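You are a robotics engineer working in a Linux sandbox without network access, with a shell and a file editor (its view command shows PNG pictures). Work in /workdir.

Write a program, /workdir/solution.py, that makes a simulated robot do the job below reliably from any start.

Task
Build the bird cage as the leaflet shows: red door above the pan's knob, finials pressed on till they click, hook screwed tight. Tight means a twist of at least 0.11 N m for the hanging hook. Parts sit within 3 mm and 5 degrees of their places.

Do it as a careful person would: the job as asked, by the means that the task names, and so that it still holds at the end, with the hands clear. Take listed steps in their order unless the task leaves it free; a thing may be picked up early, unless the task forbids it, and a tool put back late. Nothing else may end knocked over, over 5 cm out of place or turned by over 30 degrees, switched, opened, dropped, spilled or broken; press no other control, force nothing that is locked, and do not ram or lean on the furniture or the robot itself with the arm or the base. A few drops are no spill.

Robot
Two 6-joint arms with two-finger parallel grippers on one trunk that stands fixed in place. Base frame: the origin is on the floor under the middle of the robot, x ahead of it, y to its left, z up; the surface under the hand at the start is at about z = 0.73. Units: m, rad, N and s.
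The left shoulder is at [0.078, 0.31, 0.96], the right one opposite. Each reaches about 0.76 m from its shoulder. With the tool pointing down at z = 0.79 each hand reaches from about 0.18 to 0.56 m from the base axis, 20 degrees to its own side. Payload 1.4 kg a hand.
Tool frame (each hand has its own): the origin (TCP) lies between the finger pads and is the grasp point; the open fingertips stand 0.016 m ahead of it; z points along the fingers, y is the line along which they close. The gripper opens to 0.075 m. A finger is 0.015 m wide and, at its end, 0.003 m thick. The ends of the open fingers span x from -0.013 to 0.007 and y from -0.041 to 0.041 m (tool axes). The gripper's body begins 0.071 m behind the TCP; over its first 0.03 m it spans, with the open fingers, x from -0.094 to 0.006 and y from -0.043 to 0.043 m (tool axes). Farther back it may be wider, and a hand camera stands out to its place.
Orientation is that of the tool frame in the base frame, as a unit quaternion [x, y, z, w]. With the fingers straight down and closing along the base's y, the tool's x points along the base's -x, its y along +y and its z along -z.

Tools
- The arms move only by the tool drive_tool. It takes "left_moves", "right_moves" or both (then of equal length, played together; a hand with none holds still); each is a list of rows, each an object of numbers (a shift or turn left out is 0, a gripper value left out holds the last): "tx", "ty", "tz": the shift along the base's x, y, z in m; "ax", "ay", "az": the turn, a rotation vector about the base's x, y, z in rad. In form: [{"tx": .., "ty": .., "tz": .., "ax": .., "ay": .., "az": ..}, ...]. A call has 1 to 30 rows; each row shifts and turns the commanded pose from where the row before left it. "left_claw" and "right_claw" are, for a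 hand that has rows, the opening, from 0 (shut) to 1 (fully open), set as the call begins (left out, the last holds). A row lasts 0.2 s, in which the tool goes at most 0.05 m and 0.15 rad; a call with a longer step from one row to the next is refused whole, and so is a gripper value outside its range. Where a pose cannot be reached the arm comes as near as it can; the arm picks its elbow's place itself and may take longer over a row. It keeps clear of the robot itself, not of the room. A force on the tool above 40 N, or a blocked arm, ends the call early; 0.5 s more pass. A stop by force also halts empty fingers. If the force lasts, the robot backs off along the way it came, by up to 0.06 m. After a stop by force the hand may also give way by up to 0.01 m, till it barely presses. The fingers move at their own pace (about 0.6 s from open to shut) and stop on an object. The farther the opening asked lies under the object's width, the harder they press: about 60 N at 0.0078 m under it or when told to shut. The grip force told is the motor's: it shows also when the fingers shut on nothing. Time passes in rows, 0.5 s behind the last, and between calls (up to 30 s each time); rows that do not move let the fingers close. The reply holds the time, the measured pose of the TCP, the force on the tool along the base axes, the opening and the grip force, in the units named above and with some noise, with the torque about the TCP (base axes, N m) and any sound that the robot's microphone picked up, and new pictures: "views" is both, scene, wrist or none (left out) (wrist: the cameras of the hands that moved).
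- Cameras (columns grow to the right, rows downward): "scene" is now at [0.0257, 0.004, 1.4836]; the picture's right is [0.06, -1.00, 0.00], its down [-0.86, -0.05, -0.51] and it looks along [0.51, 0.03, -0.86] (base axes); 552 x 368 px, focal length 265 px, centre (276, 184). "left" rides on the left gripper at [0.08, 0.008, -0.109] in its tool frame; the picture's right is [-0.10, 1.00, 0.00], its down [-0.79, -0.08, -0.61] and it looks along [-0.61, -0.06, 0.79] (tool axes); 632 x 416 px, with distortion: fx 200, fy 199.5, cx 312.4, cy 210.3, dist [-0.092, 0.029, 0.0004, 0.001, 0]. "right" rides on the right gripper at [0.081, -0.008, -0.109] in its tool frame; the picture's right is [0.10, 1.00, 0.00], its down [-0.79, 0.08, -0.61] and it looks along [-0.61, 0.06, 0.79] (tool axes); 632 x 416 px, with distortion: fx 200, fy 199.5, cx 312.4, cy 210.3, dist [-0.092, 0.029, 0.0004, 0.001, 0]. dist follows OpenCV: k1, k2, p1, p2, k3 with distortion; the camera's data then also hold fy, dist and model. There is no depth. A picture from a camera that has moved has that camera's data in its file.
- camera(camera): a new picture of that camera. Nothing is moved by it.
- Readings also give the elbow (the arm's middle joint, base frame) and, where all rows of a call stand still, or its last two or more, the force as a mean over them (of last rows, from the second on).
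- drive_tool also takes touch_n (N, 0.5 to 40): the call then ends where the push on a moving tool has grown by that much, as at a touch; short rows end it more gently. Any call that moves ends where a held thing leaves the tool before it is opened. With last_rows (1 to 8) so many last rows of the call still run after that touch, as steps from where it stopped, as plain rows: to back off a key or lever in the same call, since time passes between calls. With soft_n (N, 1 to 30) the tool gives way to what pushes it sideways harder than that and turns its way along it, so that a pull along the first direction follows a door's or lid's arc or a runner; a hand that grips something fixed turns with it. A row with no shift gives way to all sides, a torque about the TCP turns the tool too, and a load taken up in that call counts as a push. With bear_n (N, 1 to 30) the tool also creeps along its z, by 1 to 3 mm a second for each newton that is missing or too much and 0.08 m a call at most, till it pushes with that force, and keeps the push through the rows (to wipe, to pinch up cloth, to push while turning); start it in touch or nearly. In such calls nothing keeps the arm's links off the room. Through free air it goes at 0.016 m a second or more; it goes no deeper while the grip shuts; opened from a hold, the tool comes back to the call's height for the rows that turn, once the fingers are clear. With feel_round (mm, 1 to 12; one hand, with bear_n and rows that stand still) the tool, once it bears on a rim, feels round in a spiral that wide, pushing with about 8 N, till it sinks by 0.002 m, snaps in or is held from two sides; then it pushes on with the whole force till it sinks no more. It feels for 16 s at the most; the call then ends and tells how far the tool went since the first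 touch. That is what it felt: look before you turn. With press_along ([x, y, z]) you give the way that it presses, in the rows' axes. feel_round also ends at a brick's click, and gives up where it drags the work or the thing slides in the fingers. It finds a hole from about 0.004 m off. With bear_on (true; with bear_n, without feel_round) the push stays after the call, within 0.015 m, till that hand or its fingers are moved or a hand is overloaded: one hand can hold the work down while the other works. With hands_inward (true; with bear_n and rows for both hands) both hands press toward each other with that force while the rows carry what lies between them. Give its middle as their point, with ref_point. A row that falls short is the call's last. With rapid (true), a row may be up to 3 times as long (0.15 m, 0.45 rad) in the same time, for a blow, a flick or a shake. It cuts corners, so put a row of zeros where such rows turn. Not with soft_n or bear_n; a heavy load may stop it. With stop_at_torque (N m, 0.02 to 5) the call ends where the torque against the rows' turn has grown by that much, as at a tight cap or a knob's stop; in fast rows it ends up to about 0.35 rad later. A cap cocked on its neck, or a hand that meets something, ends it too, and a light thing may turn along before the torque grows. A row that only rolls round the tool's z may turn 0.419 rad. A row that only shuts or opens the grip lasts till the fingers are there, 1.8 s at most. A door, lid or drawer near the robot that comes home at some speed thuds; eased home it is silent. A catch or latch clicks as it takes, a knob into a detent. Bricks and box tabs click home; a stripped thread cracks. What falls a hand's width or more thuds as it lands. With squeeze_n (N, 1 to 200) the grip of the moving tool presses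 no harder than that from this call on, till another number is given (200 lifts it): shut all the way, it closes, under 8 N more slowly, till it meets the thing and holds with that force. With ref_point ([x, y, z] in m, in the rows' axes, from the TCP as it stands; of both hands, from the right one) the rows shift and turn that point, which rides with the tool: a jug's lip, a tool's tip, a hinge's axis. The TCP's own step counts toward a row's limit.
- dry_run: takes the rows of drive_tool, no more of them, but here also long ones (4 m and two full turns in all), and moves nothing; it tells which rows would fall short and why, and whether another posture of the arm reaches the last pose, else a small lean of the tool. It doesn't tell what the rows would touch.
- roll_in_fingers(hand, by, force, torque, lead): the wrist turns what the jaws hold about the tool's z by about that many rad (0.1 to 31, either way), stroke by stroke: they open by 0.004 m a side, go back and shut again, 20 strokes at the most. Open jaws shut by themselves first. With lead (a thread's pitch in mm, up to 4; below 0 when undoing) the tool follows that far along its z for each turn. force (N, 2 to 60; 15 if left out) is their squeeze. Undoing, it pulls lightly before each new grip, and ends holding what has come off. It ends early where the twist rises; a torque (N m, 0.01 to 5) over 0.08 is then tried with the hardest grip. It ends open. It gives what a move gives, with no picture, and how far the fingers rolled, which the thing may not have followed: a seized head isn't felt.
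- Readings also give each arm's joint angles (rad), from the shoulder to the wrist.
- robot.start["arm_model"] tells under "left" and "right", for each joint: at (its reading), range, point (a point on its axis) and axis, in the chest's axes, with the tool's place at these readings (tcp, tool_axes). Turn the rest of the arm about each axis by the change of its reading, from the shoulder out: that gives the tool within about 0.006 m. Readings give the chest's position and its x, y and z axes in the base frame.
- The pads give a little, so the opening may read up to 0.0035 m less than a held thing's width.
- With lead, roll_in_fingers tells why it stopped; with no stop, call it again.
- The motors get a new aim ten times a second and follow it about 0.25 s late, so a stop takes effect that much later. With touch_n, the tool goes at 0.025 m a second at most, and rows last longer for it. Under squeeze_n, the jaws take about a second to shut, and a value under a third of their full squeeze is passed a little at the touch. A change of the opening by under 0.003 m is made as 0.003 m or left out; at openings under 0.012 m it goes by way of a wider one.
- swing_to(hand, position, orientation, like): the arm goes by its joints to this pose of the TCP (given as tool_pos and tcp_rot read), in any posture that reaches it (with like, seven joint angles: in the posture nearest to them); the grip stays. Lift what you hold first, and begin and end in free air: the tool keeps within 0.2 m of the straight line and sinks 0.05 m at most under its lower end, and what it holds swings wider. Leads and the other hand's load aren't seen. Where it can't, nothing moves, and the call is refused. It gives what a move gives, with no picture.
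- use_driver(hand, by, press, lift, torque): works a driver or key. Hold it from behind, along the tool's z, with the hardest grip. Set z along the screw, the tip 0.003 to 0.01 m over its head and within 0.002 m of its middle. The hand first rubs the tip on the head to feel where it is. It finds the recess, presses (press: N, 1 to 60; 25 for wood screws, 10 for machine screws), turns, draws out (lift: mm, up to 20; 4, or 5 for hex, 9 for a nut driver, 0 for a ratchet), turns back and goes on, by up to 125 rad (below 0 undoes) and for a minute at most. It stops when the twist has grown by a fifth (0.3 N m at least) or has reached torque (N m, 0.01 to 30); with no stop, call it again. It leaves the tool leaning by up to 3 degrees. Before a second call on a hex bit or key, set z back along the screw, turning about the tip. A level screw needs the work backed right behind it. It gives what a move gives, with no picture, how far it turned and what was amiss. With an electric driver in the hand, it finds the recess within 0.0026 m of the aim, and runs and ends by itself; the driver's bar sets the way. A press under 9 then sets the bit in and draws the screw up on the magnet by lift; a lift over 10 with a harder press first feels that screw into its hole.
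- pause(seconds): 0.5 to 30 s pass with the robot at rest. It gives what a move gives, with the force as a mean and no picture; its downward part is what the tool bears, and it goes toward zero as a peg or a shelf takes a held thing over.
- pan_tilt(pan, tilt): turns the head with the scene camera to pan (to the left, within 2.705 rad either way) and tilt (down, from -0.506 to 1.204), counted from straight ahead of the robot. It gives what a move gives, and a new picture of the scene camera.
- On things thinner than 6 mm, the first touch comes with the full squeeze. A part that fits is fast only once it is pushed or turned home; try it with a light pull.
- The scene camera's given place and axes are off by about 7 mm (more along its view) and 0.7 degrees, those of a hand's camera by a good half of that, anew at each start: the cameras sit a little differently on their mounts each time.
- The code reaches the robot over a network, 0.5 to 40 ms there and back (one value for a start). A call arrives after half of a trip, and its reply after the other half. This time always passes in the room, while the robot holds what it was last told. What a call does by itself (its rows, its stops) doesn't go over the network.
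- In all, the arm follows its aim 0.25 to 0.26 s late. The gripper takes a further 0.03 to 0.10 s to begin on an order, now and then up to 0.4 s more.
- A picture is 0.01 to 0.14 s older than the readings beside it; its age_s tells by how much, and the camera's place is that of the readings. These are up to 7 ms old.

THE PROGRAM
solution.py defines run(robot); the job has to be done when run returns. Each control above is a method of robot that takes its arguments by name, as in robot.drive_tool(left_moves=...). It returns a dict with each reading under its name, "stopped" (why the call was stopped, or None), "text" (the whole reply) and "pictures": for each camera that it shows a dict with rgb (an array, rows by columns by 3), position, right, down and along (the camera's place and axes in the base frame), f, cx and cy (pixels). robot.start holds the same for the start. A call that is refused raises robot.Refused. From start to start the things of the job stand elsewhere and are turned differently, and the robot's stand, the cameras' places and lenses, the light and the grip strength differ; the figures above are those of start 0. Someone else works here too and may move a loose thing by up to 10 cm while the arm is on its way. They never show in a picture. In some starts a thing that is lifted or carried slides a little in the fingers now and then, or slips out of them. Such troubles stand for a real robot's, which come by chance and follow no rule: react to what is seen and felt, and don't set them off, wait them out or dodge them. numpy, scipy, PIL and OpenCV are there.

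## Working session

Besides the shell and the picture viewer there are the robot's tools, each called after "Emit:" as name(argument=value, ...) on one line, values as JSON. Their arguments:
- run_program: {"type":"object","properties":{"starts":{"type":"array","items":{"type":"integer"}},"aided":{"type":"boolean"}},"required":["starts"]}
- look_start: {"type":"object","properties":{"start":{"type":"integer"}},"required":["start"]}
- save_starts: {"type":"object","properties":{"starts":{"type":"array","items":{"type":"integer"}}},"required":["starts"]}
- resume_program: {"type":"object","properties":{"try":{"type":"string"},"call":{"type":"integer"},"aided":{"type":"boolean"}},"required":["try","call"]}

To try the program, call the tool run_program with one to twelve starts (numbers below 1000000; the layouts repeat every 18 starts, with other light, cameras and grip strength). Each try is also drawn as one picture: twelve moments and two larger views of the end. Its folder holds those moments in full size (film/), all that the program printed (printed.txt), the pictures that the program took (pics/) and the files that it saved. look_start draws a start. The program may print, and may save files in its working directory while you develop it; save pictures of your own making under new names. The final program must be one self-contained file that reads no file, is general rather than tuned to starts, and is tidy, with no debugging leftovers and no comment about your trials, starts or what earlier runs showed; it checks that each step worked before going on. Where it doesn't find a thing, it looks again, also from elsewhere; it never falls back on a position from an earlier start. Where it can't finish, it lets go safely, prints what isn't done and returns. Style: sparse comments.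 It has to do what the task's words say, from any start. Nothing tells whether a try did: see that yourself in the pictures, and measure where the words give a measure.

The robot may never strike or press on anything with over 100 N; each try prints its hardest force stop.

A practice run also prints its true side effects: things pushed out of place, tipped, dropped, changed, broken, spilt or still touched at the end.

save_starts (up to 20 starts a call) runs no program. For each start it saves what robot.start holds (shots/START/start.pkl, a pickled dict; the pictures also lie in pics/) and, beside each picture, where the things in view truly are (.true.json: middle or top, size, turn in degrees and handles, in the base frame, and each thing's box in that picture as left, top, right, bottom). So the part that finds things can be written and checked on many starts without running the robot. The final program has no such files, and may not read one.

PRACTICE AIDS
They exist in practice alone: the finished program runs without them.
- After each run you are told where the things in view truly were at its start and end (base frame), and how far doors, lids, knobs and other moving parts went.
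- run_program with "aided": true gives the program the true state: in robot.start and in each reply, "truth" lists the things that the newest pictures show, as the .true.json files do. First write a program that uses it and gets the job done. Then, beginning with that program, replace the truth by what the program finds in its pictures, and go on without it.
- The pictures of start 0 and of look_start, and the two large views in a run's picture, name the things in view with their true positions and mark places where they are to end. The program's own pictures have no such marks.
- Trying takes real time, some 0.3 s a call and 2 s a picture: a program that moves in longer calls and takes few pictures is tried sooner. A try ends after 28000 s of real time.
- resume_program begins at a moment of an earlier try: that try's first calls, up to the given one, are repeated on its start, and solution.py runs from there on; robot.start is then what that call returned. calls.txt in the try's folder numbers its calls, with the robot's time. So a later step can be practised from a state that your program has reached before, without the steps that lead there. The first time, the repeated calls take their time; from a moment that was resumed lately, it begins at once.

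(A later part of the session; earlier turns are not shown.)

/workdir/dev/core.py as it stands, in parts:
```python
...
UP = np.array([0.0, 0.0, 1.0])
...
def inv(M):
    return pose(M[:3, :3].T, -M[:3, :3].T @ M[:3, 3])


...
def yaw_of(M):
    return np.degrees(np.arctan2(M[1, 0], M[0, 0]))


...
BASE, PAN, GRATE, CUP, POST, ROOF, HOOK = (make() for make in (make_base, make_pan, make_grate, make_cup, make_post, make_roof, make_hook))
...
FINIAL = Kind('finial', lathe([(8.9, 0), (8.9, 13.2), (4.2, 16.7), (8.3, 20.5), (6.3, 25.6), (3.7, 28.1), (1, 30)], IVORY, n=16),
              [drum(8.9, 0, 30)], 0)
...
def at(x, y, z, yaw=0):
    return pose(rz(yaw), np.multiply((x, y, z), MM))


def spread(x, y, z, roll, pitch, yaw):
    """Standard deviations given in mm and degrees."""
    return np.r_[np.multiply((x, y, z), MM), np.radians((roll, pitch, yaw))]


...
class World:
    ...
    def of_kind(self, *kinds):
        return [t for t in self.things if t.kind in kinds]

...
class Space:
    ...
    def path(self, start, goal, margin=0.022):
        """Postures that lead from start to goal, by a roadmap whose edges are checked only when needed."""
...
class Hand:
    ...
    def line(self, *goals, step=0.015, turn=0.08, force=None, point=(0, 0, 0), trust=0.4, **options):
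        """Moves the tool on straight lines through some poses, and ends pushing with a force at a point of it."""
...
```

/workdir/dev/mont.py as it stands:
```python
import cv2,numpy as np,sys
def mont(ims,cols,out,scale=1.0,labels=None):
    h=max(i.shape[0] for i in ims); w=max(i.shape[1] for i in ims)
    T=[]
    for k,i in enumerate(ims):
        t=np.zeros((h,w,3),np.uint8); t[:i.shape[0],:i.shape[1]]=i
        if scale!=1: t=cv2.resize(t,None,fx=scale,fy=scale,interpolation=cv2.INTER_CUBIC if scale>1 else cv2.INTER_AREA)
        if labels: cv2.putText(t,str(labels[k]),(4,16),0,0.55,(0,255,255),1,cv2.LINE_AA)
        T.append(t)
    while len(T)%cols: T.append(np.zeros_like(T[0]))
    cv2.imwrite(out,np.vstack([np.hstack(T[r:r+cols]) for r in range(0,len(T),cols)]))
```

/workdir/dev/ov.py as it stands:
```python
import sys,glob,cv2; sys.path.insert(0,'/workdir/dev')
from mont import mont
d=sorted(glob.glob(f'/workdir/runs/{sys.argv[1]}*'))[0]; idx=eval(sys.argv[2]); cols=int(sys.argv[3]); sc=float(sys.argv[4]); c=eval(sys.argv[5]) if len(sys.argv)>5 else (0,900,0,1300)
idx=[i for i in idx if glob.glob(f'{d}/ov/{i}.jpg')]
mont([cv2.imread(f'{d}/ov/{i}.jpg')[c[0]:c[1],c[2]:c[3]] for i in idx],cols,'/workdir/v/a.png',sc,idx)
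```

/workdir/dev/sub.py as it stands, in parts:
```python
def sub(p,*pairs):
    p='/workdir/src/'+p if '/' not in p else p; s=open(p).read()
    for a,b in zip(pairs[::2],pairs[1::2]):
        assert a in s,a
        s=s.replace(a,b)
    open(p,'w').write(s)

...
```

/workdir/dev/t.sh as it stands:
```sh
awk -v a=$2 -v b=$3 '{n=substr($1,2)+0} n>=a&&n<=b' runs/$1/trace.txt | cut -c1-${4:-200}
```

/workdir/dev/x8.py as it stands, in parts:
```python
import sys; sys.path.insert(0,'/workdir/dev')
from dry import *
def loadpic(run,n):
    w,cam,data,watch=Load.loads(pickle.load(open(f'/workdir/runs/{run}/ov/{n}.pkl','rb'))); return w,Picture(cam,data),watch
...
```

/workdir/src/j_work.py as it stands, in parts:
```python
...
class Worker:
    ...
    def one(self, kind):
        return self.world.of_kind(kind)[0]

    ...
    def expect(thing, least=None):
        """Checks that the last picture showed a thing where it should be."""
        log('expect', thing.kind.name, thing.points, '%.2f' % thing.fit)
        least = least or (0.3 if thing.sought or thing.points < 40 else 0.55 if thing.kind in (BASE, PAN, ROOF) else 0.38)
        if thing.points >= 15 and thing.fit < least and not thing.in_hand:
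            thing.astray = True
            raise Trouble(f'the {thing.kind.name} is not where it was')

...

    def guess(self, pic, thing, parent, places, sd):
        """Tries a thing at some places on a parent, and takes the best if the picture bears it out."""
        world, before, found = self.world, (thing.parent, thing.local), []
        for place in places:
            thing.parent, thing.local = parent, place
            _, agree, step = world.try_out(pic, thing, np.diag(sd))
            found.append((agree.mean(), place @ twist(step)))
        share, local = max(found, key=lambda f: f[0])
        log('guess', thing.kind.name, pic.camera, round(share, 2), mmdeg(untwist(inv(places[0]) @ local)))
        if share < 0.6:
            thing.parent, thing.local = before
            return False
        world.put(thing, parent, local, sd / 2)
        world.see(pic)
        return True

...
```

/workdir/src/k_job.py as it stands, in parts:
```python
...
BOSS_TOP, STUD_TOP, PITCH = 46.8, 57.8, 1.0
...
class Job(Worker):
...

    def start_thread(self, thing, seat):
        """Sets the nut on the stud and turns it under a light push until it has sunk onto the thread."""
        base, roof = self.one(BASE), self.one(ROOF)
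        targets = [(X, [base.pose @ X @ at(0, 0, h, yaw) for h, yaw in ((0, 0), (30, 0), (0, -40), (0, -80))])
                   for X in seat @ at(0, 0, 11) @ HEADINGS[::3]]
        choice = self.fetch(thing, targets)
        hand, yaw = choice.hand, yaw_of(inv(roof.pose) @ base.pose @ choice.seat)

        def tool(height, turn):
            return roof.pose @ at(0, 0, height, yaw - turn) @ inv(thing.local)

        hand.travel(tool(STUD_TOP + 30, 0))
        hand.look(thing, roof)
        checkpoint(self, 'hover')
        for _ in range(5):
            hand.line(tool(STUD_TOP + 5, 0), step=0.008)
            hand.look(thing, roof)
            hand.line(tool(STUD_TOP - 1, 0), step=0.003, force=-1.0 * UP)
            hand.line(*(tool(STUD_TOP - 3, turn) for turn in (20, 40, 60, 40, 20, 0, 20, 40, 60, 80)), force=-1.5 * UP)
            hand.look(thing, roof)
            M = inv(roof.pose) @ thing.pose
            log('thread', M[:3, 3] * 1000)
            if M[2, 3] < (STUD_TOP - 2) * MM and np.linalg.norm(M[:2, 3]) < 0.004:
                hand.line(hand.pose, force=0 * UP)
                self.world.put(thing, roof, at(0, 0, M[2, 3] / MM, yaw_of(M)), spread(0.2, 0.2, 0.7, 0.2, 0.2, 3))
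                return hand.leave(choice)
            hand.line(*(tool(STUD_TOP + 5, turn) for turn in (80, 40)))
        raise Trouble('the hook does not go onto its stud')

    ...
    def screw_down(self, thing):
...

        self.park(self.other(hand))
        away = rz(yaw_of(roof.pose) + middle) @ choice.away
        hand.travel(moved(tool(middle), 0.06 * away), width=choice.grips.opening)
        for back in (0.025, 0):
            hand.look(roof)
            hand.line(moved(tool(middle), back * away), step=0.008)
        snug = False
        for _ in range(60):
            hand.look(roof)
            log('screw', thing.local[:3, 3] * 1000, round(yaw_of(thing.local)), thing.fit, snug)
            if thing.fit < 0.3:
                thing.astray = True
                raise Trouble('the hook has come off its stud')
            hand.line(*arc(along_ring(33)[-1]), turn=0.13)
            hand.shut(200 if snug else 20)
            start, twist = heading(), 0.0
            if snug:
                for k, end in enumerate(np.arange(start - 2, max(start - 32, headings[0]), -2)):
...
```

```bash
cd /workdir && bash dev/t.sh 027_start82 404 440 170 | grep -v "drive_tool l\|see \|expect" | head -40; echo "dict(resume=('026_start79',513))" > dev/cfg.txt
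```

```text
[406] pan_tilt r 0 {'pan': 0.0, 'tilt': 1.05} t 623.5 F [0.0, 0.3, 0.9] w 74.5
[406] guess perch scene 0.0 [0. 0. 0. 0. 0. 0.]
[406] find dropped perch scene 0.71 [531.  -1. 730.] t1 r147 | 0.75 [523.3  -3.1 747.9] t12 r175 | 0.71 [504.8   7.7 748.2] t11 r6 |
[406] truth ['perch [535, -16, 735] [0.01, 0.01, 0.172]', 'perch [391, -71, 867] [0.01, 0.01, 0.172]']
[407] drive_tool r 16 {'right_claw': 1.0} t 629.1 F [-1.5, -0.9, -0.1] w 74.5
[408] guess perch right 0.07 [ 0.1  0.1  0.   0.  -0.   0. ]
[408] find dropped perch right 0.89 [535.6  -3.7 729.9] t1 r145 | 0.86 [525.  -11.8 747.7] t13 r175 | 0.86 [518.5  -7.7 747.5] t13 r4 |
[409] pan_tilt r 0 {'pan': 0.0, 'tilt': 1.05} t 632.0 F [-0.7, -0.9, 0.6] w 74.5
[409] TROUBLE no grip takes the perch to its place
[409] == checkpoint trouble real 483
[410] drive_tool r 16  t 639.5 F [0.9, -0.3, 0.5] w 74.5
[411] pan_tilt r 0 {'pan': 0.0, 'tilt': 1.05} t 640.5 F [0.6, 0.1, -0.2] w 74.5
[411] nudge 0.21 left [28.6 50.5  0. ] -0.39
[420] pan_tilt r 0 {'pan': 0.0, 'tilt': 1.05} t 671.4 F [0.5, -0.6, 0.5] w 74.5
[420] guess perch scene 0.0 [0. 0. 0. 0. 0. 0.]
[420] find dropped perch scene 0.78 [553.6  42.5 729.7] t1 r146 | 0.76 [547.8  37.4 747.5] t12 r177 | 0.69 [533.8  46.4 747.7] t12 r6 |
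[420] truth ['perch [561, 26, 735] [0.01, 0.01, 0.172]', 'perch [391, -71, 867] [0.01, 0.01, 0.172]']
[422] guess perch left 0.09 [62.1 -1.3 -0.1  0.  -0.   0.4]
[422] find dropped perch left 0.99 [555.4  40.4 728.5] t1 r-148 | 0.96 [541.5  46.9 747.5] t12 r179 | 0.86 [517.2  63.1 746.5] t10 r-6 |
[422] fit perch left -0.1 tilt 20 [25.  0.  0.] 180.0
[434] perch [-0.6 -0.5  0.5  0.2 -0.1 -0.2]
[436] perch [ 1.  -1.   3.7  0.3 -0.2 -0.3]
[438] perch [-1.1  1.  -0.4 -0.1 -0.   0.2]
[440] down [-1.  -1.  -0.  -0.1 -0.1 -0.1]
```

Emit:
resume_program(try="026_start79", call=513, aided=true)

```text
start 79: the program ran to its end; ended at 1570 s after 408 calls; force stops 0; side effects: none; picture: runs/028_start79/film.png
truly, at the start (base frame, m): cage base middle [0.542, 0.08, 0.753], turned -90.0 degrees; sliding pan middle [0.368, 0.073, 0.739], turned 0.0 degrees; floor grate middle [0.371, -0.152, 0.739], turned -85.0 degrees; feed cup middle [0.302, -0.419, 0.745], turned -175.0 degrees; feed cup middle [0.38, -0.277, 0.745], turned -4.0 degrees; grooved post middle [0.359, 0.376, 0.832], turned -97.0 degrees; grooved post middle [0.352, 0.324, 0.832], turned -97.0 degrees; grooved post middle [0.346, 0.273, 0.832], turned -97.0 degrees; grooved post middle [0.339, 0.221, 0.832], turned -97.0 degrees; door panel middle [0.579, 0.488, 0.807], turned 2.0 degrees; plain long panel middle [0.58, 0.436, 0.807], turned 2.0 degrees; short panel middle [0.582, 0.39, 0.807], turned 2.0 degrees; short panel middle [0.583, 0.338, 0.807], turned 2.0 degrees; perch middle [0.605, 0.262, 0.751], turned -86.0 degrees; perch middle [0.608, 0.222, 0.751], turned -86.0 degrees; cage roof middle [0.564, -0.152, 0.759], turned -90.0 degrees
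truly, at the end (base frame, m): cage base middle [0.39, 0.049, 0.753], turned -47.0 degrees; sliding pan middle [0.371, 0.033, 0.747], turned -47.0 degrees; floor grate middle [0.391, 0.049, 0.776], turned -47.0 degrees; grooved post middle [0.277, 0.069, 0.841], turned 133.0 degrees; grooved post middle [0.399, -0.064, 0.84], turned 133.0 degrees; grooved post middle [0.38, 0.163, 0.84], turned -138.0 degrees; grooved post middle [0.502, 0.03, 0.84], turned -138.0 degrees; door panel middle [0.337, 0.002, 0.845], turned -48.0 degrees; short panel middle [0.446, -0.013, 0.845], turned 42.0 degrees; short panel middle [0.333, 0.112, 0.845], turned -138.0 degrees; cage roof middle [0.39, 0.049, 0.946], turned -48.0 degrees; finial middle [0.277, 0.069, 0.94], turned 20.0 degrees; finial middle [0.502, 0.03, 0.94], turned -27.0 degrees; finial middle [0.38, 0.163, 0.94], turned 41.0 degrees; finial middle [0.399, -0.064, 0.94], turned 26.0 degrees; hanging hook middle [0.39, 0.049, 0.994], turned 37.0 degrees
```

```bash
cd /workdir && grep "TROUBLE\|nudge\|fit finial\|fit hook\|seated\|find dropped" runs/028_start79/trace.txt | cut -c1-150; for r in 028_start79 026_start76 026_start72 026_start78; do echo $r; grep "screw\|twist\|tight" runs/$r/trace.txt | tail -42 | sed 's/.*twist \([0-9]*\) /\1:/' | awk '/screw|tight/{printf "\n%s ", substr($0,1,46)} !/screw|tight/{printf "%s ", $0}' | tail -7; echo; done
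```

```text
[515] find dropped finial scene 0.48 [ 384.6 -330.   727.2] t1 r-9 | 0.98 [ 387.8 -339.1  735.9] t90 r1 |
[517] find dropped finial right 0.65 [ 423.1 -361.5  726.9] t1 r8 | 0.88 [ 395.2 -339.2  735.7] t89 r1 |
[518] TROUBLE no grip takes the finial to its place
[520] fit finial right -0.06 tilt 30 [ 0.  0. 10.] 0.0
[531] TROUBLE the finial slipped out
[533] find dropped finial scene 0.44 [ 752.1 -359.9  723.6] t1 r-9 | 0.92 [ 551.4 -215.6  734.2] t91 r-1 |
[535] find dropped finial right 0.62 [ 552.2 -230.9  725.7] t1 r81 | 0.88 [ 564.4 -235.1  733.9] t90 r1 |
[536] fit finial right -0.18 tilt 50 [0. 0. 8.] 116.10342555094539
[553] find dropped finial scene 0.41 [ 344.  -264.5  727.4] t1 r-9 | 0.72 [ 353.9 -271.2  736. ] t90 r0 |
[555] find dropped finial right 0.85 [ 344.4 -267.8  727.4] t1 r-3 | 0.79 [ 357.  -273.7  734.9] t87 r0 |
[555] fit finial right -0.06 tilt 30 [ 0.  0. 10.] -59.99999999999999
[580] seated finial [-0.  -0.1  0.1 -0.  -0.   0. ] 27 0.5996056616574457
[581] fit finial right -0.15 tilt 50 [ 0.  0. 10.] -75.00000000000003
[607] seated finial [ 0.1  0.   0.  -0.   0.   0. ] 22 0.24360458534175208
[608] fit finial right -0.02 tilt 20 [ 0.  0. 10.] -30.00000000000003
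[633] seated finial [ 0.  -0.2  0.   0.  -0.  -0. ] 32 0.798250835984406
[634] nudge -0.99 right [ 21.3 -25.2   0. ] -0.1
[643] find dropped finial scene 0.49 [ 395.5 -324.4  726.6] t1 r-6 | 0.99 [ 393.8 -315.6  735.5] t90 r-1 |
[645] find dropped finial right 0.66 [ 390.8 -328.6  726.8] t1 r21 | 0.88 [ 404.8 -337.5  735.4] t89 r1 |
[645] nudge 0.43 right [70.1 53.2  0. ] -0.2
[654] find dropped finial scene 0.46 [ 476.2 -259.1  725.7] t1 r-6 | 0.96 [ 489.4 -263.   734.3] t89 r0 |
[656] find dropped finial right 0.68 [ 474.5 -262.4  725.8] t2 r39 | 0.92 [ 487.  -264.3  734.3] t90 r0 |
[656] fit finial right -0.18 tilt 50 [0. 0. 8.] 116.34687117936431
[673] find dropped finial scene 0.66 [311.6 -44.8 951.9] t0 r-83 | 0.81 [ 324.9 -278.7  736. ] t90 r0 |
[675] find dropped finial right 0.77 [ 317.6 -274.   727.2] t1 r-45 | 0.65 [ 325.7 -273.3  735.4] t88 r-0 |
[675] fit finial right -0.06 tilt 30 [ 0.  0. 10.] 90.0
[679] TROUBLE the finial is not where it was
[681] find dropped finial scene 0.66 [444.4 -30.6 950.4] t0 r-14 | 0.77 [ 327.  -278.6  735.8] t90 r0 |
[683] find dropped finial right 0.79 [ 316.9 -273.5  727.2] t1 r100 | 0.62 [ 326.1 -272.8  735.3] t89 r0 |
[684] fit finial right -0.06 tilt 30 [ 0.  0. 10.] 90.0
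[688] TROUBLE the finial is not where it was
[690] find dropped finial scene 0.66 [311.2 -44.9 952. ] t0 r-61 | 0.81 [ 307.2 -265.1  736.3] t91 r-0 |
[692] find dropped finial right 0.64 [ 317.2 -272.4  727. ] t1 r142 | 0.60 [ 325.2 -271.8  735.2] t88 r-0 |
[694] find dropped finial right 0.75 [ 319.7 -274.2  727.2] t1 r151 | 0.72 [ 326.6 -272.5  735.7] t89 r-0 |
[696] find dropped finial right 0.76 [ 319.  -273.6  727. ] t3 r154 | 0.62 [ 325.4 -274.1  735.2] t88 r0 |
[697] fit finial right -0.06 tilt 30 [ 0.  0. 10.] 90.0
[701] TROUBLE the finial is not where it was
[703] find dropped finial scene 0.66 [311.6 -44.9 952. ] t0 r-78 | 0.80 [ 326.6 -278.5  735.7] t90 r0 |
[705] find dropped finial right 0.85 [ 316.7 -274.   727.1] t0 r45 | 0.67 [ 325.  -274.1  735.7] t89 r0 |
[706] fit finial right -0.06 tilt 30 [ 0.  0. 10.] 90.0
[731] seated finial [-0.2 -0.2  0.1 -0.  -0.   0. ] 19 0.729195824467617
[732] fit hook right 0.07 tilt 40 [ 0.   0.  10.5] 0.0
[741] TROUBLE the hook slipped out
[743] find dropped hook scene 0.80 [ 513.9 -364.6  725.2] t1 r105 | 0.82 [ 516.5 -368.4  737.8] t90 r-84 | 0.85 [ 505.3 -356.4  738.1] t91 r-45 | 0.79
[746] fit hook right 0.06 tilt 40 [ 0.   0.  10.5] 0.0
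[786] TROUBLE the hook has come off its stud
[788] find dropped hook scene 0.32 [584.8  46.1 724.2] t1 r167 | 0.42 [444.8  24.7 952.9] t90 r-85 | 0.48 [405.8  52.3 947.8] t91 r-45 | 0.48 [448.4  
028_start79
[875] screw [ 0.1 -0.1 48.8] 114 0.76085032038 
[881] screw [ 0.1 -0.1 48.5] -37 0.75171390649 
[887] screw [ 0.1 -0.1 48.3] -97 0.73099221183 
[893] screw [ 0.1 -0.1 47.9] 113 0.69683223133 
[899] screw [ 0.1 -0.1 47.5] -37 0.79764000190 
[905] screw [ 0.1 -0.1 47.3] -81 0.66250999114 0:0.11 1:0.16 2:0.13 3:0.17 4:0.16 5:0.14 6:0.2 7:0.16 8:0.35 
[919] tight [ 0.1 -0.1 47.3] 0.35 
026_start76
[772] screw [ 0.1 -0.1 47.7] -64 0.64880898292 
[778] screw [ 0.1 -0.1 47.3] 150 0.65171931840 
[784] screw [ 0.1 -0.1 47.3] 115 0.57687313117 
[790] screw [ 0.1 -0.1 46.8] -28 0.76128426261 
[796] screw [ 0.1 -0.1 46.7] -69 0.62658716835 
[802] screw [ 0.1 -0.1 46.8] -83 0.72584146073 0:0.12 1:0.11 2:0.14 3:0.08 4:0.15 5:0.18 6:0.16 7:0.2 8:0.16 9:0.33 
[817] tight [ 0.1 -0.1 46.9] 0.33 
026_start72
[754] screw [ 0.1  0.  48.6] 117 0.66829812566 
[760] screw [ 0.1  0.  48.2] -32 0.74138022024 
[766] screw [ 0.1  0.  47.8] 176 0.63220259362 
[772] screw [ 0.1  0.  47.7] 121 0.60756152334 
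[778] screw [ 0.1  0.  47.2] -29 0.74785778121 
[784] screw [ 0.1  0.  47.1] -83 0.81301039021 0:0.14 1:0.12 2:0.14 3:0.17 4:0.2 5:0.16 6:0.17 7:0.19 8:0.45 
[798] tight [ 0.1  0.  47.1] 0.45 
026_start78
[720] screw [-0.1 -0.2 47.8] -33 0.78788150971 
[726] screw [-0.1 -0.1 47.8] -63 0.76567169832 
[732] screw [-0.1 -0.2 47.4] 152 0.85955310882 
[738] screw [-0.1 -0.1 47.3] 116 0.86513192839 
[744] screw [-0.1 -0.1 46.9] -27 0.82881256018 
[750] screw [-0.1 -0.2 47. ] -32 0.61930858665 0:0.13 1:0.12 2:0.12 3:0.15 4:0.18 5:0.21 6:0.2 7:0.2 8:0.23 9:0.28 
[765] tight [-0.1 -0.2 46.9] 0.28 
```

```bash
cd /workdir && bash dev/t.sh 028_start79 676 689 150 | grep "see\|expect"; bash dev/t.sh 028_start79 758 800 175 | grep -v "drive_tool r [0-9]* {'right_claw\|find drop" | cut -c1-175; cd dev; cat > x29.py <<'EOF'
from x8 import *
for run in sys.argv[1:]:
    ns=sorted(int(os.path.basename(f)[:-4]) for f in glob.glob(f'/workdir/runs/{run}/ov/*.pkl')); last=None; out=[]
    for n in ns[-60:]:
        w=loadpic(run,n)[0]; y=yaw_of(w.of_kind(BASE)[0].pose)
        if last is None or abs(y-last)>1.5: out.append('%d:%.0f'%(n,y)); last=y
    print(run,*out)
EOF
OMP_NUM_THREADS=1 python3 x29.py 028_start79 026_start76 026_start78 026_start82 026_start83
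```

```text
[677] see right inn 1.5 0.30 finial:0.34/22 [-0. -0. -0.  0.  0. -0.]
[677] expect finial 22 0.34
[679] see right inn 0.7 0.21 finial:0.20/22 [ 0.1 -0.  -0.   0.  -0.   0. ]
[679] expect finial 22 0.20
[681] see scene inn 0.3 0.02
[683] see right inn 0.6 0.24
[683] see right inn 0.1 0.01
[686] see right inn 1.3 0.26 finial:0.53/21 [ 0.5 -0.  -0.  -0.   0.   0. ]
[686] expect finial 21 0.53
[688] see right inn 0.5 0.18 finial:0.17/22 [ 0.2 -0.  -0.   0.  -0.   0. ]
[688] expect finial 22 0.17
[758] drive_tool r 4  t 1203.1 F [0.6, -0.4, -0.9] w 25.0
[759] see right inn 0.4 0.04 hook:0.59/52 [ 0.2  0.  -0.  -0.   0.  -0.1] roof:0.91/243 [ 0. -0.  0. -0. -0.  0.]
[760] drive_tool r 4  t 1205.0 F [0.1, -0.3, 3.4] w 25.0
[761] drive_tool r 30  t 1211.5 F [-1.7, -1.4, 1.6] w 25.0
[762] drive_tool r 21  t 1216.3 F [0.3, 0.5, 2.5] w 25.0
[763] see right inn 1.1 0.08 hook:0.85/54 [ 0.3  0.  -0.1 -0.   0.  -0.1] roof:0.91/230 [ 0.  0. -0.  0. -0.  0.]
[763] thread [-0.4 -2.1 58.6]
[764] drive_tool r 11  t 1219.3 F [-0.7, 0.0, -2.4] w 24.5
[765] drive_tool r 10  t 1221.8 F [-2.1, -1.3, -2.2] w 24.5
[766] see right inn 0.6 0.08 hook:0.39/58 [ 0.1  0.   0.   0.  -0.1 -0.1] roof:0.12/237 [ 0. -0. -0.  0. -0.  0.]
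[767] drive_tool r 3  t 1223.5 F [1.7, -1.5, 0.2] w 24.5
[768] drive_tool r 30  t 1230.0 F [-0.3, -2.7, -1.0] w 24.5
[769] drive_tool r 21  t 1234.8 F [0.8, -1.6, -1.1] w 24.5
[770] see right inn 0.6 0.05 hook:0.45/57 [ 0.1  0.  -0.   0.   0.  -0. ] roof:0.16/262 [-0.  0.  0. -0. -0. -0.]
[770] thread [-0.   0.3 54.4]
[771] drive_tool r 2  t 1236.0 F [0.3, -2.9, -1.8] w 24.5
[773] drive_tool r 7  t 1238.8 F [-0.7, -0.7, -0.8] w 45.5
[774] drive_tool r 16  t 1242.5 F [-0.1, 1.3, 0.3] w 45.5
[775] drive_tool l 15 {'left_claw': 0.61} t 1246.1 F [-1.0, 0.3, -0.1] w 46.0
[776] see left inn 0.4 0.14 roof:0.23/176 [-0.  0.  0.  0. -0.  0.]
[777] drive_tool l 6  t 1248.1 F [0.4, -0.4, 0.2] w 46.0
[778] see left inn 0.4 0.08 roof:0.18/224 [-0. -0.  0.  0.  0.  0.]
[779] drive_tool l 5  t 1249.9 F [0.1, -0.3, 0.0] w 46.0
[780] see left inn 0.3 0.03 roof:0.20/257 [-0.  0.  0. -0. -0. -0.]
[780] screw [-0.  -0.1 55.1] -95 0.3154075881671685 False
[781] drive_tool l 15  t 1253.7 F [0.0, 1.0, -0.6] w 46.0
[782] drive_tool l 1 {'squeeze_n': 20, 'left_claw': 0.0} t 1256.0 F [1.5, -1.9, 2.0] w 25.5
[783] drive_tool l 29 {'stop_at_torque': 0.11} t 1262.7 F [0.8, -1.3, 1.3] w 25.3
[784] drive_tool l 2  t 1263.6 F [-0.1, -0.8, 0.7] w 25.3
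[785] drive_tool l 1 {'left_claw': 0.61} t 1264.5 F [0.5, -0.3, 1.4] w 46.2
[786] see left inn 1.4 0.35 roof:0.17/254 [-0. -0.  0.  0.  0. -0.]
[786] screw [-0.1 -0.1 54.7] 122 0.23492497267548465 False
[786] TROUBLE the hook has come off its stud
[786] == checkpoint trouble real 1242
[787] drive_tool l 24  t 1270.2 F [-0.8, -0.4, 0.8] w 46.2
[788] pan_tilt r 0 {'pan': 0.0, 'tilt': 1.05} t 1271.2 F [0.2, 0.9, -0.3] w 45.5
[788] see scene inn 0.1 0.01
[788] guess hook scene 0.0 [0. 0. 0. 0. 0. 0.]
[788] truth ['hanging hook [389, 49, 999] [0.033, 0.026, 0.059]']
[789] drive_tool l 18 {'left_claw': 1.0} t 1283.0 F [-0.5, 0.6, -0.5] w 75.0
[790] see left inn 0.5 0.15
[791] pan_tilt r 0 {'pan': 0.0, 'tilt': 1.05} t 1284.3 F [-0.2, 0.1, 0.9] w 45.5
[791] changed? base 236 0.27
[791] find again base scene 0.86 (array([389.9,  44.7, 726.1]), np.float64(-47.89203547353773))
[791] see scene inn 0.1 0.01
[792] drive_tool l 11 {'left_claw': 0.61} t 1289.0 F [-0.8, -0.4, 0.8] w 45.7
[793] see left inn 0.6 0.11 roof:0.95/157 [ 0. -0.  0.  0.  0. -0.]
[794] drive_tool l 6  t 1290.9 F [-0.7, -0.6, -0.9] w 45.7
[795] see left inn 0.5 0.13 roof:0.94/226 [ 0. -0. -0. -0. -0. -0.]
[796] drive_tool l 5  t 1292.7 F [0.3, 0.3, 0.0] w 45.7
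[797] see left inn 0.2 0.06 roof:0.95/233 [ 0.  0. -0. -0. -0. -0.]
[797] screw [ 0.  -0.1 53.8] 122 0.37981685418103783 False
[798] drive_tool l 8  t 1295.1 F [-0.6, -0.3, -0.9] w 45.7
[799] drive_tool l 1 {'squeeze_n': 20, 'left_claw': 0.0} t 1297.0 F [0.1, -0.8, -0.5] w 29.5
[800] drive_tool l 8 {'stop_at_torque': 0.11} t 1299.5 F [-0.8, -0.4, -0.2] w 29.5
028_start79 683:-83 791:-48
026_start76 553:-76
026_start78 499:-75
026_start82 249:-99
026_start83 510:-82
```

```bash
cd /workdir && bash dev/t.sh 026_start76 794 819 160 | grep -v "  twist"; python3 dev/ov.py 026_start76 "[802,817]" 2 0.6
```

```text
[794] drive_tool l 2  t 1282.0 F [0.1, -0.8, 0.9] w 25.2
[795] drive_tool l 1 {'left_claw': 0.61} t 1282.9 F [-0.5, 0.6, -0.4] w 46.2
[796] see left inn 0.4 0.09 roof:0.23/195 [ 0.  0. -0.  0.  0. -0.]
[796] screw [ 0.1 -0.1 46.7] -69 0.6265871683587945 False
[797] drive_tool l 22  t 1288.2 F [-0.3, 0.5, -1.0] w 46.2
[798] drive_tool l 1 {'squeeze_n': 20, 'left_claw': 0.0} t 1290.0 F [-0.5, 0.0, 1.3] w 25.5
[799] drive_tool l 29 {'stop_at_torque': 0.11} t 1292.6 F [-1.0, 0.1, -1.2] w 25.2 stopped in row 5 (left hand): the torque grew by the amount asked; the comman
[800] drive_tool l 2  t 1293.5 F [-0.9, -0.3, -0.5] w 25.2
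[801] drive_tool l 1 {'left_claw': 0.61} t 1294.5 F [-0.3, 1.0, 0.3] w 46.1
[802] see left inn 0.5 0.10 roof:0.18/347 [ 0. -0. -0.  0.  0.  0.]
[802] screw [ 0.1 -0.1 46.8] -83 0.7258414607391692 True
[803] drive_tool l 8  t 1297.0 F [-1.6, 1.4, -0.2] w 46.1
[804] drive_tool l 1 {'squeeze_n': 200, 'left_claw': 0.0} t 1298.0 F [0.3, -0.6, 0.3] w 24.7
[805] drive_tool l 2  t 1298.9 F [0.2, 0.9, 0.3] w 24.7
[806] drive_tool l 2  t 1299.9 F [0.2, -0.3, -0.2] w 24.7
[807] drive_tool l 2  t 1300.8 F [0.7, -0.8, 1.9] w 24.7
[808] drive_tool l 2  t 1301.8 F [0.0, -1.1, 0.9] w 24.7
[809] drive_tool l 2  t 1302.7 F [-0.9, -0.3, 0.7] w 24.7
[810] drive_tool l 2  t 1303.7 F [0.0, -1.0, 0.3] w 24.7
[811] drive_tool l 2  t 1304.6 F [-0.1, -1.5, 0.9] w 24.7
[812] drive_tool l 2  t 1305.5 F [0.3, -1.5, -0.1] w 24.7
[813] drive_tool l 2  t 1306.5 F [-0.8, -1.3, 1.5] w 24.7
[814] drive_tool l 2  t 1307.4 F [0.2, -0.5, 0.0] w 24.7
[815] drive_tool l 2  t 1308.4 F [-0.6, 0.2, -0.2] w 24.7
[816] drive_tool l 1 {'left_claw': 0.61} t 1309.3 F [-0.4, -0.4, -0.2] w 45.7
[817] see left inn 0.3 0.10 roof:0.17/347 [ 0. -0. -0.  0.  0.  0.]
[817] tight [ 0.1 -0.1 46.9] 0.33
[818] drive_tool l 1 {'left_claw': 0.61} t 1310.4 F [0.1, -0.1, 0.0] w 45.7
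[819] drive_tool l 6  t 1312.2 F [-0.2, 0.9, -1.2] w 45.7
[819] == checkpoint step 23 done real 2214
```

View /workdir/v/a.png

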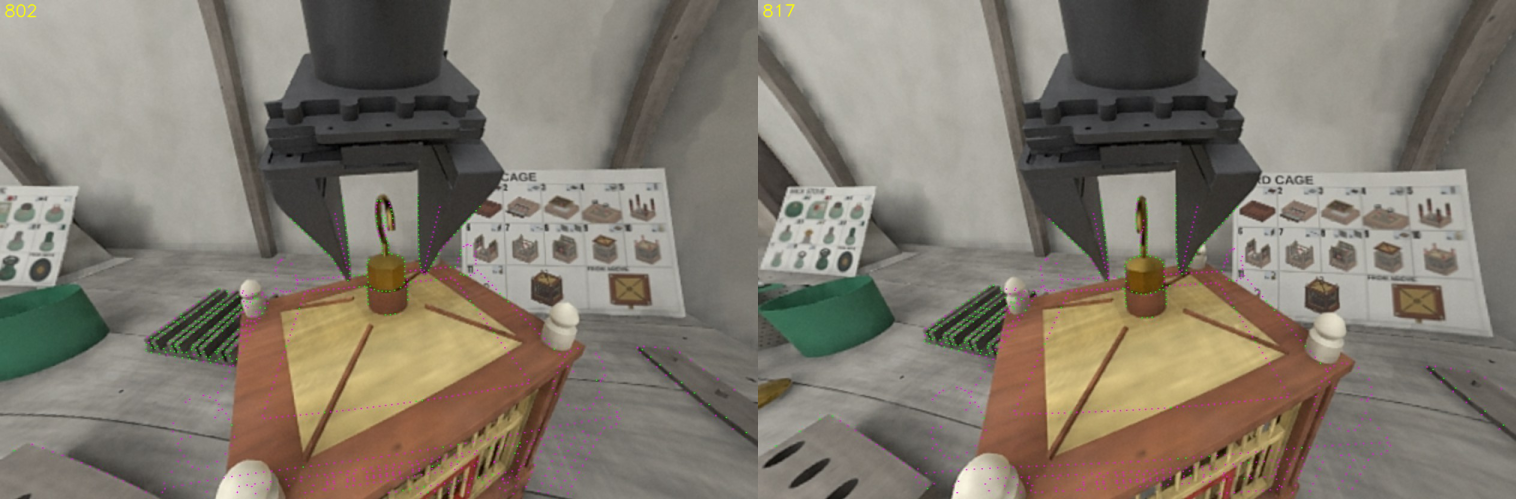

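```bash
cd /workdir && n=$(grep "fit hook" runs/026_start76/trace.txt | head -1 | tr -d '[' | cut -d']' -f1); bash dev/t.sh 026_start76 $((n+10)) $((n+34)) 150 | cut -c1-150; for s in 72 73 74 75 77 78 80 81 83; do echo $s $(grep "thread" runs/026_start$s/trace.txt | cut -d' ' -f3-); done
```

```text
[654] see right inn 0.9 0.17 hook:0.53/74 [ 0.  0.  0. -0.  0. -0.] roof:0.94/244 [ 0. -0. -0.  0.  0.  0.]
[654] == checkpoint hover real 1569
[655] drive_tool r 4  t 983.6 F [1.7, 1.4, 0.1] w 24.7
[656] see right inn 0.4 0.07 hook:0.50/75 [-0.1 -0.   0.   0.  -0.   0. ] roof:0.95/250 [ 0. -0.  0.  0. -0.  0.]
[657] drive_tool r 3  t 985.4 F [-0.8, -1.4, -1.4] w 24.7
[658] drive_tool r 30  t 992.0 F [-2.5, -1.2, -1.9] w 24.8
[659] drive_tool r 21  t 996.8 F [0.1, -1.4, -1.2] w 24.8
[660] see right inn 1.3 0.28 hook:0.41/75 [-0.1 -0.1 -0.1 -0.   0.  -0. ] roof:0.21/312 [-0.  0.  0. -0.  0. -0.]
[660] thread [ 1.3 -0.4 54.8]
[661] drive_tool r 2  t 998.1 F [1.0, 0.7, -0.3] w 24.8
[662] drive_tool r 1 {'right_claw': 0.61} t 999.0 F [0.5, -0.2, -0.8] w 45.9
[663] drive_tool r 6  t 1000.8 F [-0.7, -1.0, -0.5] w 45.9
[664] drive_tool r 19  t 1005.2 F [-0.3, 0.8, 0.5] w 45.9
[665] drive_tool l 15 {'left_claw': 0.61} t 1008.8 F [0.5, -0.4, -0.3] w 45.9
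[666] see left inn 0.5 0.12 roof:0.25/202 [-0.  0. -0.  0. -0. -0.]
[667] drive_tool l 6  t 1010.8 F [0.0, -0.1, 1.1] w 45.9
[668] see left inn 0.4 0.04 roof:0.24/248 [-0. -0. -0.  0. -0.  0.]
[669] drive_tool l 5  t 1012.7 F [-0.6, 0.5, -0.4] w 45.9
[670] see left inn 0.1 0.07 roof:0.24/271 [ 0. -0. -0.  0.  0.  0.]
[670] screw [ 0.   0.1 53.8] -140 0.5801911073011887 False
[671] drive_tool l 8  t 1015.1 F [-0.5, -0.3, 0.2] w 45.9
[672] drive_tool l 1 {'squeeze_n': 20, 'left_claw': 0.0} t 1016.9 F [0.3, -0.3, -0.3] w 25.3
[673] drive_tool l 22 {'stop_at_torque': 0.11} t 1021.8 F [-2.6, 1.2, -0.4] w 25.3
[674] drive_tool l 2  t 1022.8 F [-2.5, 1.6, -0.5] w 25.3
[675] drive_tool l 1 {'left_claw': 0.61} t 1023.7 F [-0.9, -0.4, 0.5] w 46.4
[676] see left inn 1.4 0.21 roof:0.30/202 [-0. -0. -0.  0. -0.  0.]
[676] screw [ 0.   0.1 53.3] 110 0.417034863928487 False
[677] drive_tool l 22  t 1029.0 F [-0.8, 0.9, 0.1] w 46.4
[678] drive_tool l 1 {'squeeze_n': 20, 'left_claw': 0.0} t 1030.8 F [1.6, -0.9, 1.9] w 24.8
72 [-0. 0.9 53.3]
73 [ 0.6 0.1 53.4]
74 [ 0.3 -1.6 57.9] [ 0.2 -0.5 53.1]
75 [ 0.6 0.7 53.5]
77 [ 0.6 0.2 53.2]
78 [ 0.4 -0.1 53.2]
80 [ 1. 0.3 53.8]
81 [ 0.2 0.2 53.5]
83 [ 1.4 0.4 53.4]
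```

```bash
cd /workdir && python3 - <<'EOF'
import cv2,numpy as np
ims=[]
for n in (677,679,688,710):
    im=cv2.imread(f'runs/028_start79/ov/{n}.jpg')
    if im is None: continue
    ims.append(cv2.resize(im[360:640,500:780],None,fx=1.4,fy=1.4))
cv2.imwrite('v/a.png',np.hstack(ims))
EOF
sed -n '/^class Outline/,$p' src/c_view.py
```

```text
class Outline:
    """Points along the visible edges of some bodies, and what the picture shows across each."""

    def __init__(self, pic, bodies, wanted, spacing=3.0):
        found = [self.sample_edges(pic, k, *bodies[k], spacing) for k in wanted]
        body, edge, along, P, D = (np.concatenate(a) for a in zip(*found))
        xy = P[:, :2] / P[:, 2:]
        tangent = unit(D[:, :2] - xy * D[:, 2:])
        across = tangent[:, ::-1] * (1, -1) / pic.f[0]
        n = len(P)
        steps = (-0.15, 0.15, -1.8, 1.8)
        depth, owner, stuff, normal = (a.reshape((4, n) + a.shape[1:]) for a in
                                       cast(np.concatenate([xy + s * across for s in steps]), bodies))
        slack = 0.0004 + 0.008 * P[:, 2]
        own = (np.abs(depth[:2] - P[:, 2]) < slack) & (owner[:2] == body)
        shown = own.any(0) & (depth[:2].min(0) > P[:, 2] - slack)
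        crease = (normal[0] * normal[1]).sum(1) < 0.8
        self.step = (stuff[0] != stuff[1])
        real = self.step | crease | (np.abs(depth[0] - depth[1]) > 0.004)
        alone = (stuff[0] == stuff[2]) & (stuff[1] == stuff[3])
        for a, b in ((0, 2), (1, 3)):
            alone &= self.step | ((normal[a] * normal[b]).sum(1) > 0.8)
        keep = shown & real & alone
        self.pic, self.step, self.usable = pic, self.step[keep], keep[keep]
        self.body, self.edge, self.along, self.P = body[keep], edge[keep], along[keep], P[keep]
        self.stuff = stuff[:2, keep]
        xy, tangent = xy[keep], tangent[keep]
        self.uv = pic.bend(xy)
        self.tangent = unit(pic.bend(xy + 1e-4 * tangent) - self.uv)
        self.normal = self.tangent[:, ::-1] * (1, -1)
        # pixels across the edge per metre that the point moves in the camera's frame
        g = np.stack([((pic.project(self.P + 1e-5 * e) - self.uv) * self.normal).sum(1) for e in np.eye(3)], 1) / 1e-5
        self.gain = np.c_[g, np.cross(self.P, g)]

    @staticmethod
    def sample_edges(pic, k, mesh, M, spacing):
        eye = inv(M)[:3, 3]
        facing = ((eye - mesh.edges[:, :1]) * mesh.normals[mesh.sides]).sum(2) > 0
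        index = np.flatnonzero(np.where(mesh.sharp, facing.any(1), facing[:, 0] != facing[:, 1]))
        E = apply(M, mesh.edges[index])
        far = np.linalg.norm(E, axis=2)
        angle = np.linalg.norm(E[:, 0] / far[:, :1] - E[:, 1] / far[:, 1:], axis=1)
        count = np.floor(angle * pic.f[0] / spacing + (index * 0.618) % 1).astype(int)
        row = np.repeat(np.arange(len(index)), count)
        s = (np.arange(len(row)) - np.repeat(np.cumsum(count) - count, count) + 0.5) / count[row]
        t = s * far[row, 0] / (s * far[row, 0] + (1 - s) * far[row, 1])
        D = E[row, 1] - E[row, 0]
        P = E[row, 0] + t[:, None] * D
        ok = (P[:, 2] > 0.015) & pic.inside(pic.project(P), 4)
        return np.full(ok.sum(), k), index[row][ok], t[ok], P[ok], D[ok]

    def scan(self, reach, keep=5):
        """Colour steps within reach pixels of each point: their offsets and how well they suit the model."""
        s = np.arange(-2 * int(reach + 4), 2 * int(reach + 4) + 1) / 2
        line = self.uv[:, None] + s[:, None] * self.normal[:, None]
        colour = sum(self.pic.sample(line + t * self.tangent[:, None]) for t in (-1.2, 0, 1.2)) / 3
        slope = gaussian_filter1d(colour, 1.5, axis=1, order=1) * 2
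        grey = slope.mean(2)
        power = np.sqrt(grey ** 2 + 4 * ((slope - grey[..., None]) ** 2).mean(2))
        mid, left, right = power[:, 5:-5], power[:, 4:-6], power[:, 6:-4]
        tone = tones(gaussian_filter1d(colour, 1.0, axis=1))
        before, after = tone[:, 1:-9], tone[:, 9:-1]
        a, b = self.stuff[0][:, None], self.stuff[1][:, None]
        fit = likeness(before, a) * likeness(after, b)
        for side, other, stuff, beyond in ((before, after, a, b), (after, before, b, a)):
            fit *= np.where(beyond == ANY, 1 - 0.8 * np.minimum(likeness(other, stuff) / likeness(side, stuff), 1), 1)
        contrast = mid / (colour[:, 5:-5].mean(2) + 0.25)
        score = fit * contrast ** 2 / (contrast ** 2 + 0.035 ** 2) * ((mid > left) & (mid >= right))
        score *= self.pic.inside(line[:, 5:-5]) & self.usable[:, None]
        offset = s[5:-5] + 0.25 * (right - left) / np.maximum(2 * mid - left - right, 1e-6)
        best = np.argsort(-score, 1)[:, :keep]
        self.score = np.take_along_axis(score, best, 1)
        self.offset = np.where(self.score > 0, np.take_along_axis(offset, best, 1), 99)

    def pull(self, moved, sigma):
        """Soft matches for points that have moved by so many pixels: target offsets and weights."""
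        sigma = np.broadcast_to(sigma, moved.shape)[:, None]
        w = self.score * np.exp(-0.5 * ((self.offset - moved[:, None]) / sigma) ** 2)
        total = w.sum(1)
        return (w * self.offset).sum(1) / np.maximum(total, 1e-9), total / (total + 0.15)

    def merit(self, moved, sigma):
        w = self.score * np.exp(-0.5 * ((self.offset - moved[..., None]) / sigma) ** 2)
        return np.log1p(w.max(-1) / 0.15)

    def agree(self, moved):
        w = self.score * np.exp(-0.5 * ((self.offset - moved[:, None]) / 1.0) ** 2)
        return np.minimum(w.max(1) / 0.4, 1)

    def settle(self, A, z, sigmas, noise=2.0):
        """Robust fit of whitened unknowns z, which move the points by A z pixels."""
        for sigma in sigmas:
            target, w = self.pull(A @ z, sigma)
            w = w / (noise * max(sigma, 1)) ** 2
            z = np.linalg.solve((A.T * w) @ A + np.eye(len(z)), (A.T * w) @ target)
        return z

    def search(self, A, tries=4000):
        """Like settle, but from the best of many guesses drawn from the prior."""
        pick = np.random.default_rng(0).permutation(len(A))[:400]
        _, size, modes = np.linalg.svd(A[pick], full_matrices=False)
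        spread = size / np.sqrt(len(pick))
        modes = modes[:max(1, min(8, (spread > 0.7).sum()))]
        sigma = float(np.clip(spread[0] / 5, 1.2, 3.5))
        grid = np.arange(-70, 71, dtype=float)
        table = self.merit(grid[:, None] + np.zeros(len(A)), sigma).T[pick].astype(np.float32)
        rng, B = np.random.default_rng(1), A[pick] @ modes.T
        Z = rng.normal(size=(tries, len(modes))) * 1.2
        Z[0] = 0
        for jitter in (0.35, 0.15, 0):
            cell = np.clip(np.rint(Z @ B.T).astype(int) + 70, 0, 140)
            value = table[np.arange(len(pick)), cell].sum(1) * 0.15 - 0.5 * (Z ** 2).sum(1)
            Z = Z[np.argsort(-value)[:60]]
            if jitter:
                Z = np.r_[Z, np.repeat(Z, 25, 0) + rng.normal(size=(25 * len(Z), len(modes))) * jitter]
        starts = [np.zeros(A.shape[1])] + [z @ modes for z in Z[:1]] + [z @ modes for z in Z[5::12]]
        ends = [self.settle(A, z, (sigma, sigma, 2, 1.5, 1.2)) for z in starts]
        weight = 0.15 * len(pick) / len(A)
        return max(ends, key=lambda z: self.merit(A @ z, 1.2).sum() * weight - 0.5 * z @ z)
```

View /workdir/v/a.png

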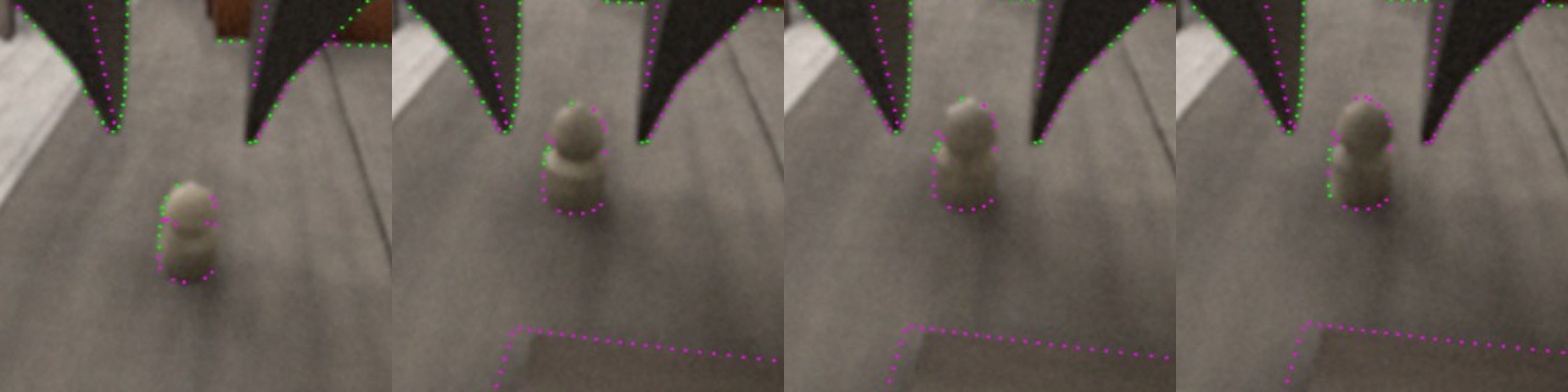

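```bash
cd /workdir && cat > /tmp/e3.py <<'EOF'
import sys; sys.path.insert(0,'/workdir/dev')
from sub import *
sub('j_work.py',
"""        \"\"\"Checks that the last picture showed a thing where it should be.\"\"\"
""",
"""        \"\"\"Checks that the last picture showed a thing where it should be. A finial hardly shows in the hand's shadow.\"\"\"
""",
"""        if thing.points >= 15 and thing.fit < least and not thing.in_hand:
""",
"""        if thing.points >= 15 and thing.fit < (0.1 if thing.kind is FINIAL else least) and not thing.in_hand:
""")
sub('k_job.py',
"""    def start_thread(self, thing, seat):
""",
"""    def watch_roof(self, hand, *things):
        \"\"\"The cage stands loose, so a nut that binds can turn it.\"\"\"
        base, roof = self.one(BASE), self.one(ROOF)
        hand.look(*things, roof)
        if roof.fit < 0.5:
            places = [base.local @ at(0, 0, 0, yaw) for yaw in range(-80, 81, 8)]
            self.guess(hand.picture, base, self.world.table, places, spread(4, 4, 0.2, 0.1, 0.1, 3))

    def start_thread(self, thing, seat):
""",
"""            hand.line(tool(STUD_TOP + 5, 0), step=0.008)
            hand.look(thing, roof)
""",
"""            hand.line(tool(STUD_TOP + 5, 0), step=0.008)
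            self.watch_roof(hand, thing)
""",
"""force=-1.5 * UP)
            hand.look(thing, roof)
""",
"""force=-1.5 * UP)
            self.watch_roof(hand, thing)
""",
"""        hand, yaw = choice.hand, yaw_of(inv(roof.pose) @ base.pose @ choice.seat)

        def tool(height, turn):
            return roof.pose @ at(0, 0, height, yaw - turn) @ inv(thing.local)
""",
"""        hand, yaw = choice.hand, yaw_of(base.pose @ choice.seat)

        def tool(height, turn):
            return roof.pose @ at(0, 0, height, yaw - yaw_of(roof.pose) - turn) @ inv(thing.local)
""",
"""        for _ in range(60):
            hand.look(roof)
""",
"""        for _ in range(60):
            self.watch_roof(hand)
""")
EOF
python3 /tmp/e3.py; python3 dev/build.py; cd dev; cat > x30.py <<'EOF'
from x8 import *
for run,n in (('026_start76',660),('028_start79',766),('026_start76',676)):
    w,pic,watch=loadpic(run,n); job=Job.__new__(Job); job.world=w
    class H:
        picture=pic
        def look(s,*a): harness._see(w,pic,a)
    t0=time.time(); job.watch_roof(H(),*[t for t in watch if t.kind is HOOK]); print(yaw_of(job.one(BASE).pose),job.one(ROOF).fit,time.time()-t0)
EOF
OMP_NUM_THREADS=1 python3 x30.py
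```

```text
guess base right 0.77 [  0.2  -1.1   0.3   0.   -0.  100.2]
-55.89006815380195 0.9110368587423269 2.219970941543579
guess base right 0.58 [ -4.    5.1   0.3   0.    0.2 116.9]
-83.421055013145 0.11872714634044566 2.082428216934204
guess base left 0.74 [ -0.5  -0.1   0.2  -0.   -0.  100.4]
-55.79362547414412 0.9532976970333977 2.3500301837921143
```

```bash
cd /workdir && cat > /tmp/e4.py <<'EOF'
import sys; sys.path.insert(0,'/workdir/dev')
from sub import *
sub('j_work.py',"    def guess(self, pic, thing, parent, places, sd):","    def guess(self, pic, thing, parent, places, sd, least=0.6):","        if share < 0.6:\n            thing.parent","        if share < least:\n            thing.parent")
sub('k_job.py',"places, spread(4, 4, 0.2, 0.1, 0.1, 3))","places, spread(4, 4, 0.2, 0.1, 0.1, 3), 0.5)")
EOF
python3 /tmp/e4.py; python3 dev/build.py; cat dev/drops.py; for r in runs/026_* runs/028_*; do grep -B3 "left the tool" $r/trace.txt | grep "drive_tool" | cut -c1-135; done
```

```text
"""Practice only: lets go of a part on purpose, to exercise the recovery."""
PENDING=[]
_pu=Worker.pick_up
def pu(self,thing,choice):
    _pu(self,thing,choice)
    if thing.kind not in PENDING: return
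    PENDING.remove(thing.kind); rng=np.random.default_rng(S['n']*7+int(thing.pose[0,3]*1e5)); hand=choice.hand; w=self.world
    a,b=thing.pose[:3,3],self.one(BASE).pose[:3,3]
    for _ in range(400):
        d=np.r_[(b-a)[:2]*rng.uniform(0,.55)+rng.normal(0,.04,2),rng.uniform(.0,.13)]
        R=rot(np.radians(rng.normal(0,9,3))); T=pose(R@hand.pose[:3,:3],hand.pose[:3,3]+d); X=T@thing.local
        P=apply(X,thing.kind.points); P[:,2]=TABLE_Z+.004
        if thing.kind in (FINIAL,HOOK) and room_for(P,w.of_kind(ROOF,BASE),thing)<.035: continue
        if P[:,0].min()<self.front+.03: continue
        q=hand.arm.aim(T)
        if joint_room(q)>.1 and Space(w,hand.arm,hand.arm.width).clearance(q)[0]>.02: break
    hand.travel(T); log('DROPPING',thing.kind.name,thing.pose[:3,3]*1000)
    hand.line(moved(T,np.r_[unit((b-a)[:2])*.03,.01]),step=.012,width=choice.grips.opening); hand.lose()
Worker.pick_up=pu
[508] drive_tool r 1 {'squeeze_n': 200, 'right_claw': 0.0} t 774.0 F [-0.9, -1.2, 0.7] w 16.5
[509] drive_tool r 6  t 775.7 F [-0.6, -0.1, -0.6] w 16.5
[511] drive_tool r 18  t 778.4 F [-1.2, -0.6, -0.3] w 0.0 heard: thud stopped in row 9 (right hand): the held thing left the tool; the 
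[399] drive_tool l 1 {'squeeze_n': 200, 'left_claw': 0.0} t 611.9 F [-0.5, -0.1, 0.9] w 8.4
[400] drive_tool l 7  t 613.9 F [0.8, 0.9, -0.4] w 8.4
[402] drive_tool l 19  t 615.9 F [0.3, -0.5, 0.7] w 0.0 heard: thud stopped in row 6 (left hand): the held thing left the tool; the com
[32] drive_tool l 5  t 66.0 F [-0.9, 0.1, 1.1] w 19.9
[33] drive_tool l 1 {'squeeze_n': 200, 'left_claw': 0.0} t 66.9 F [0.0, 0.4, -0.1] w 4.5
[34] drive_tool l 7  t 68.7 F [0.6, 0.0, -0.4] w 0.0 stopped in row 7 (left hand): the held thing left the tool; the commanded pose is 
[526] drive_tool r 1 {'squeeze_n': 200, 'right_claw': 0.0} t 807.8 F [0.3, -0.4, 0.2] w 16.8
[527] drive_tool r 6  t 809.6 F [0.9, -0.1, 0.5] w 16.8
[529] drive_tool r 17  t 812.3 F [-2.2, 0.3, -0.3] w 0.0 heard: thud stopped in row 10 (right hand): the held thing left the tool; the 
[737] drive_tool r 5  t 1159.9 F [-0.5, -0.1, 0.4] w 45.5
[738] drive_tool r 1 {'squeeze_n': 200, 'right_claw': 0.0} t 1160.8 F [-0.7, 0.6, 1.7] w 25.0
[739] drive_tool r 6  t 1162.0 F [1.3, 1.1, -0.6] w 3.0 stopped in row 5 (right hand): the held thing left the tool; the commanded pose
```

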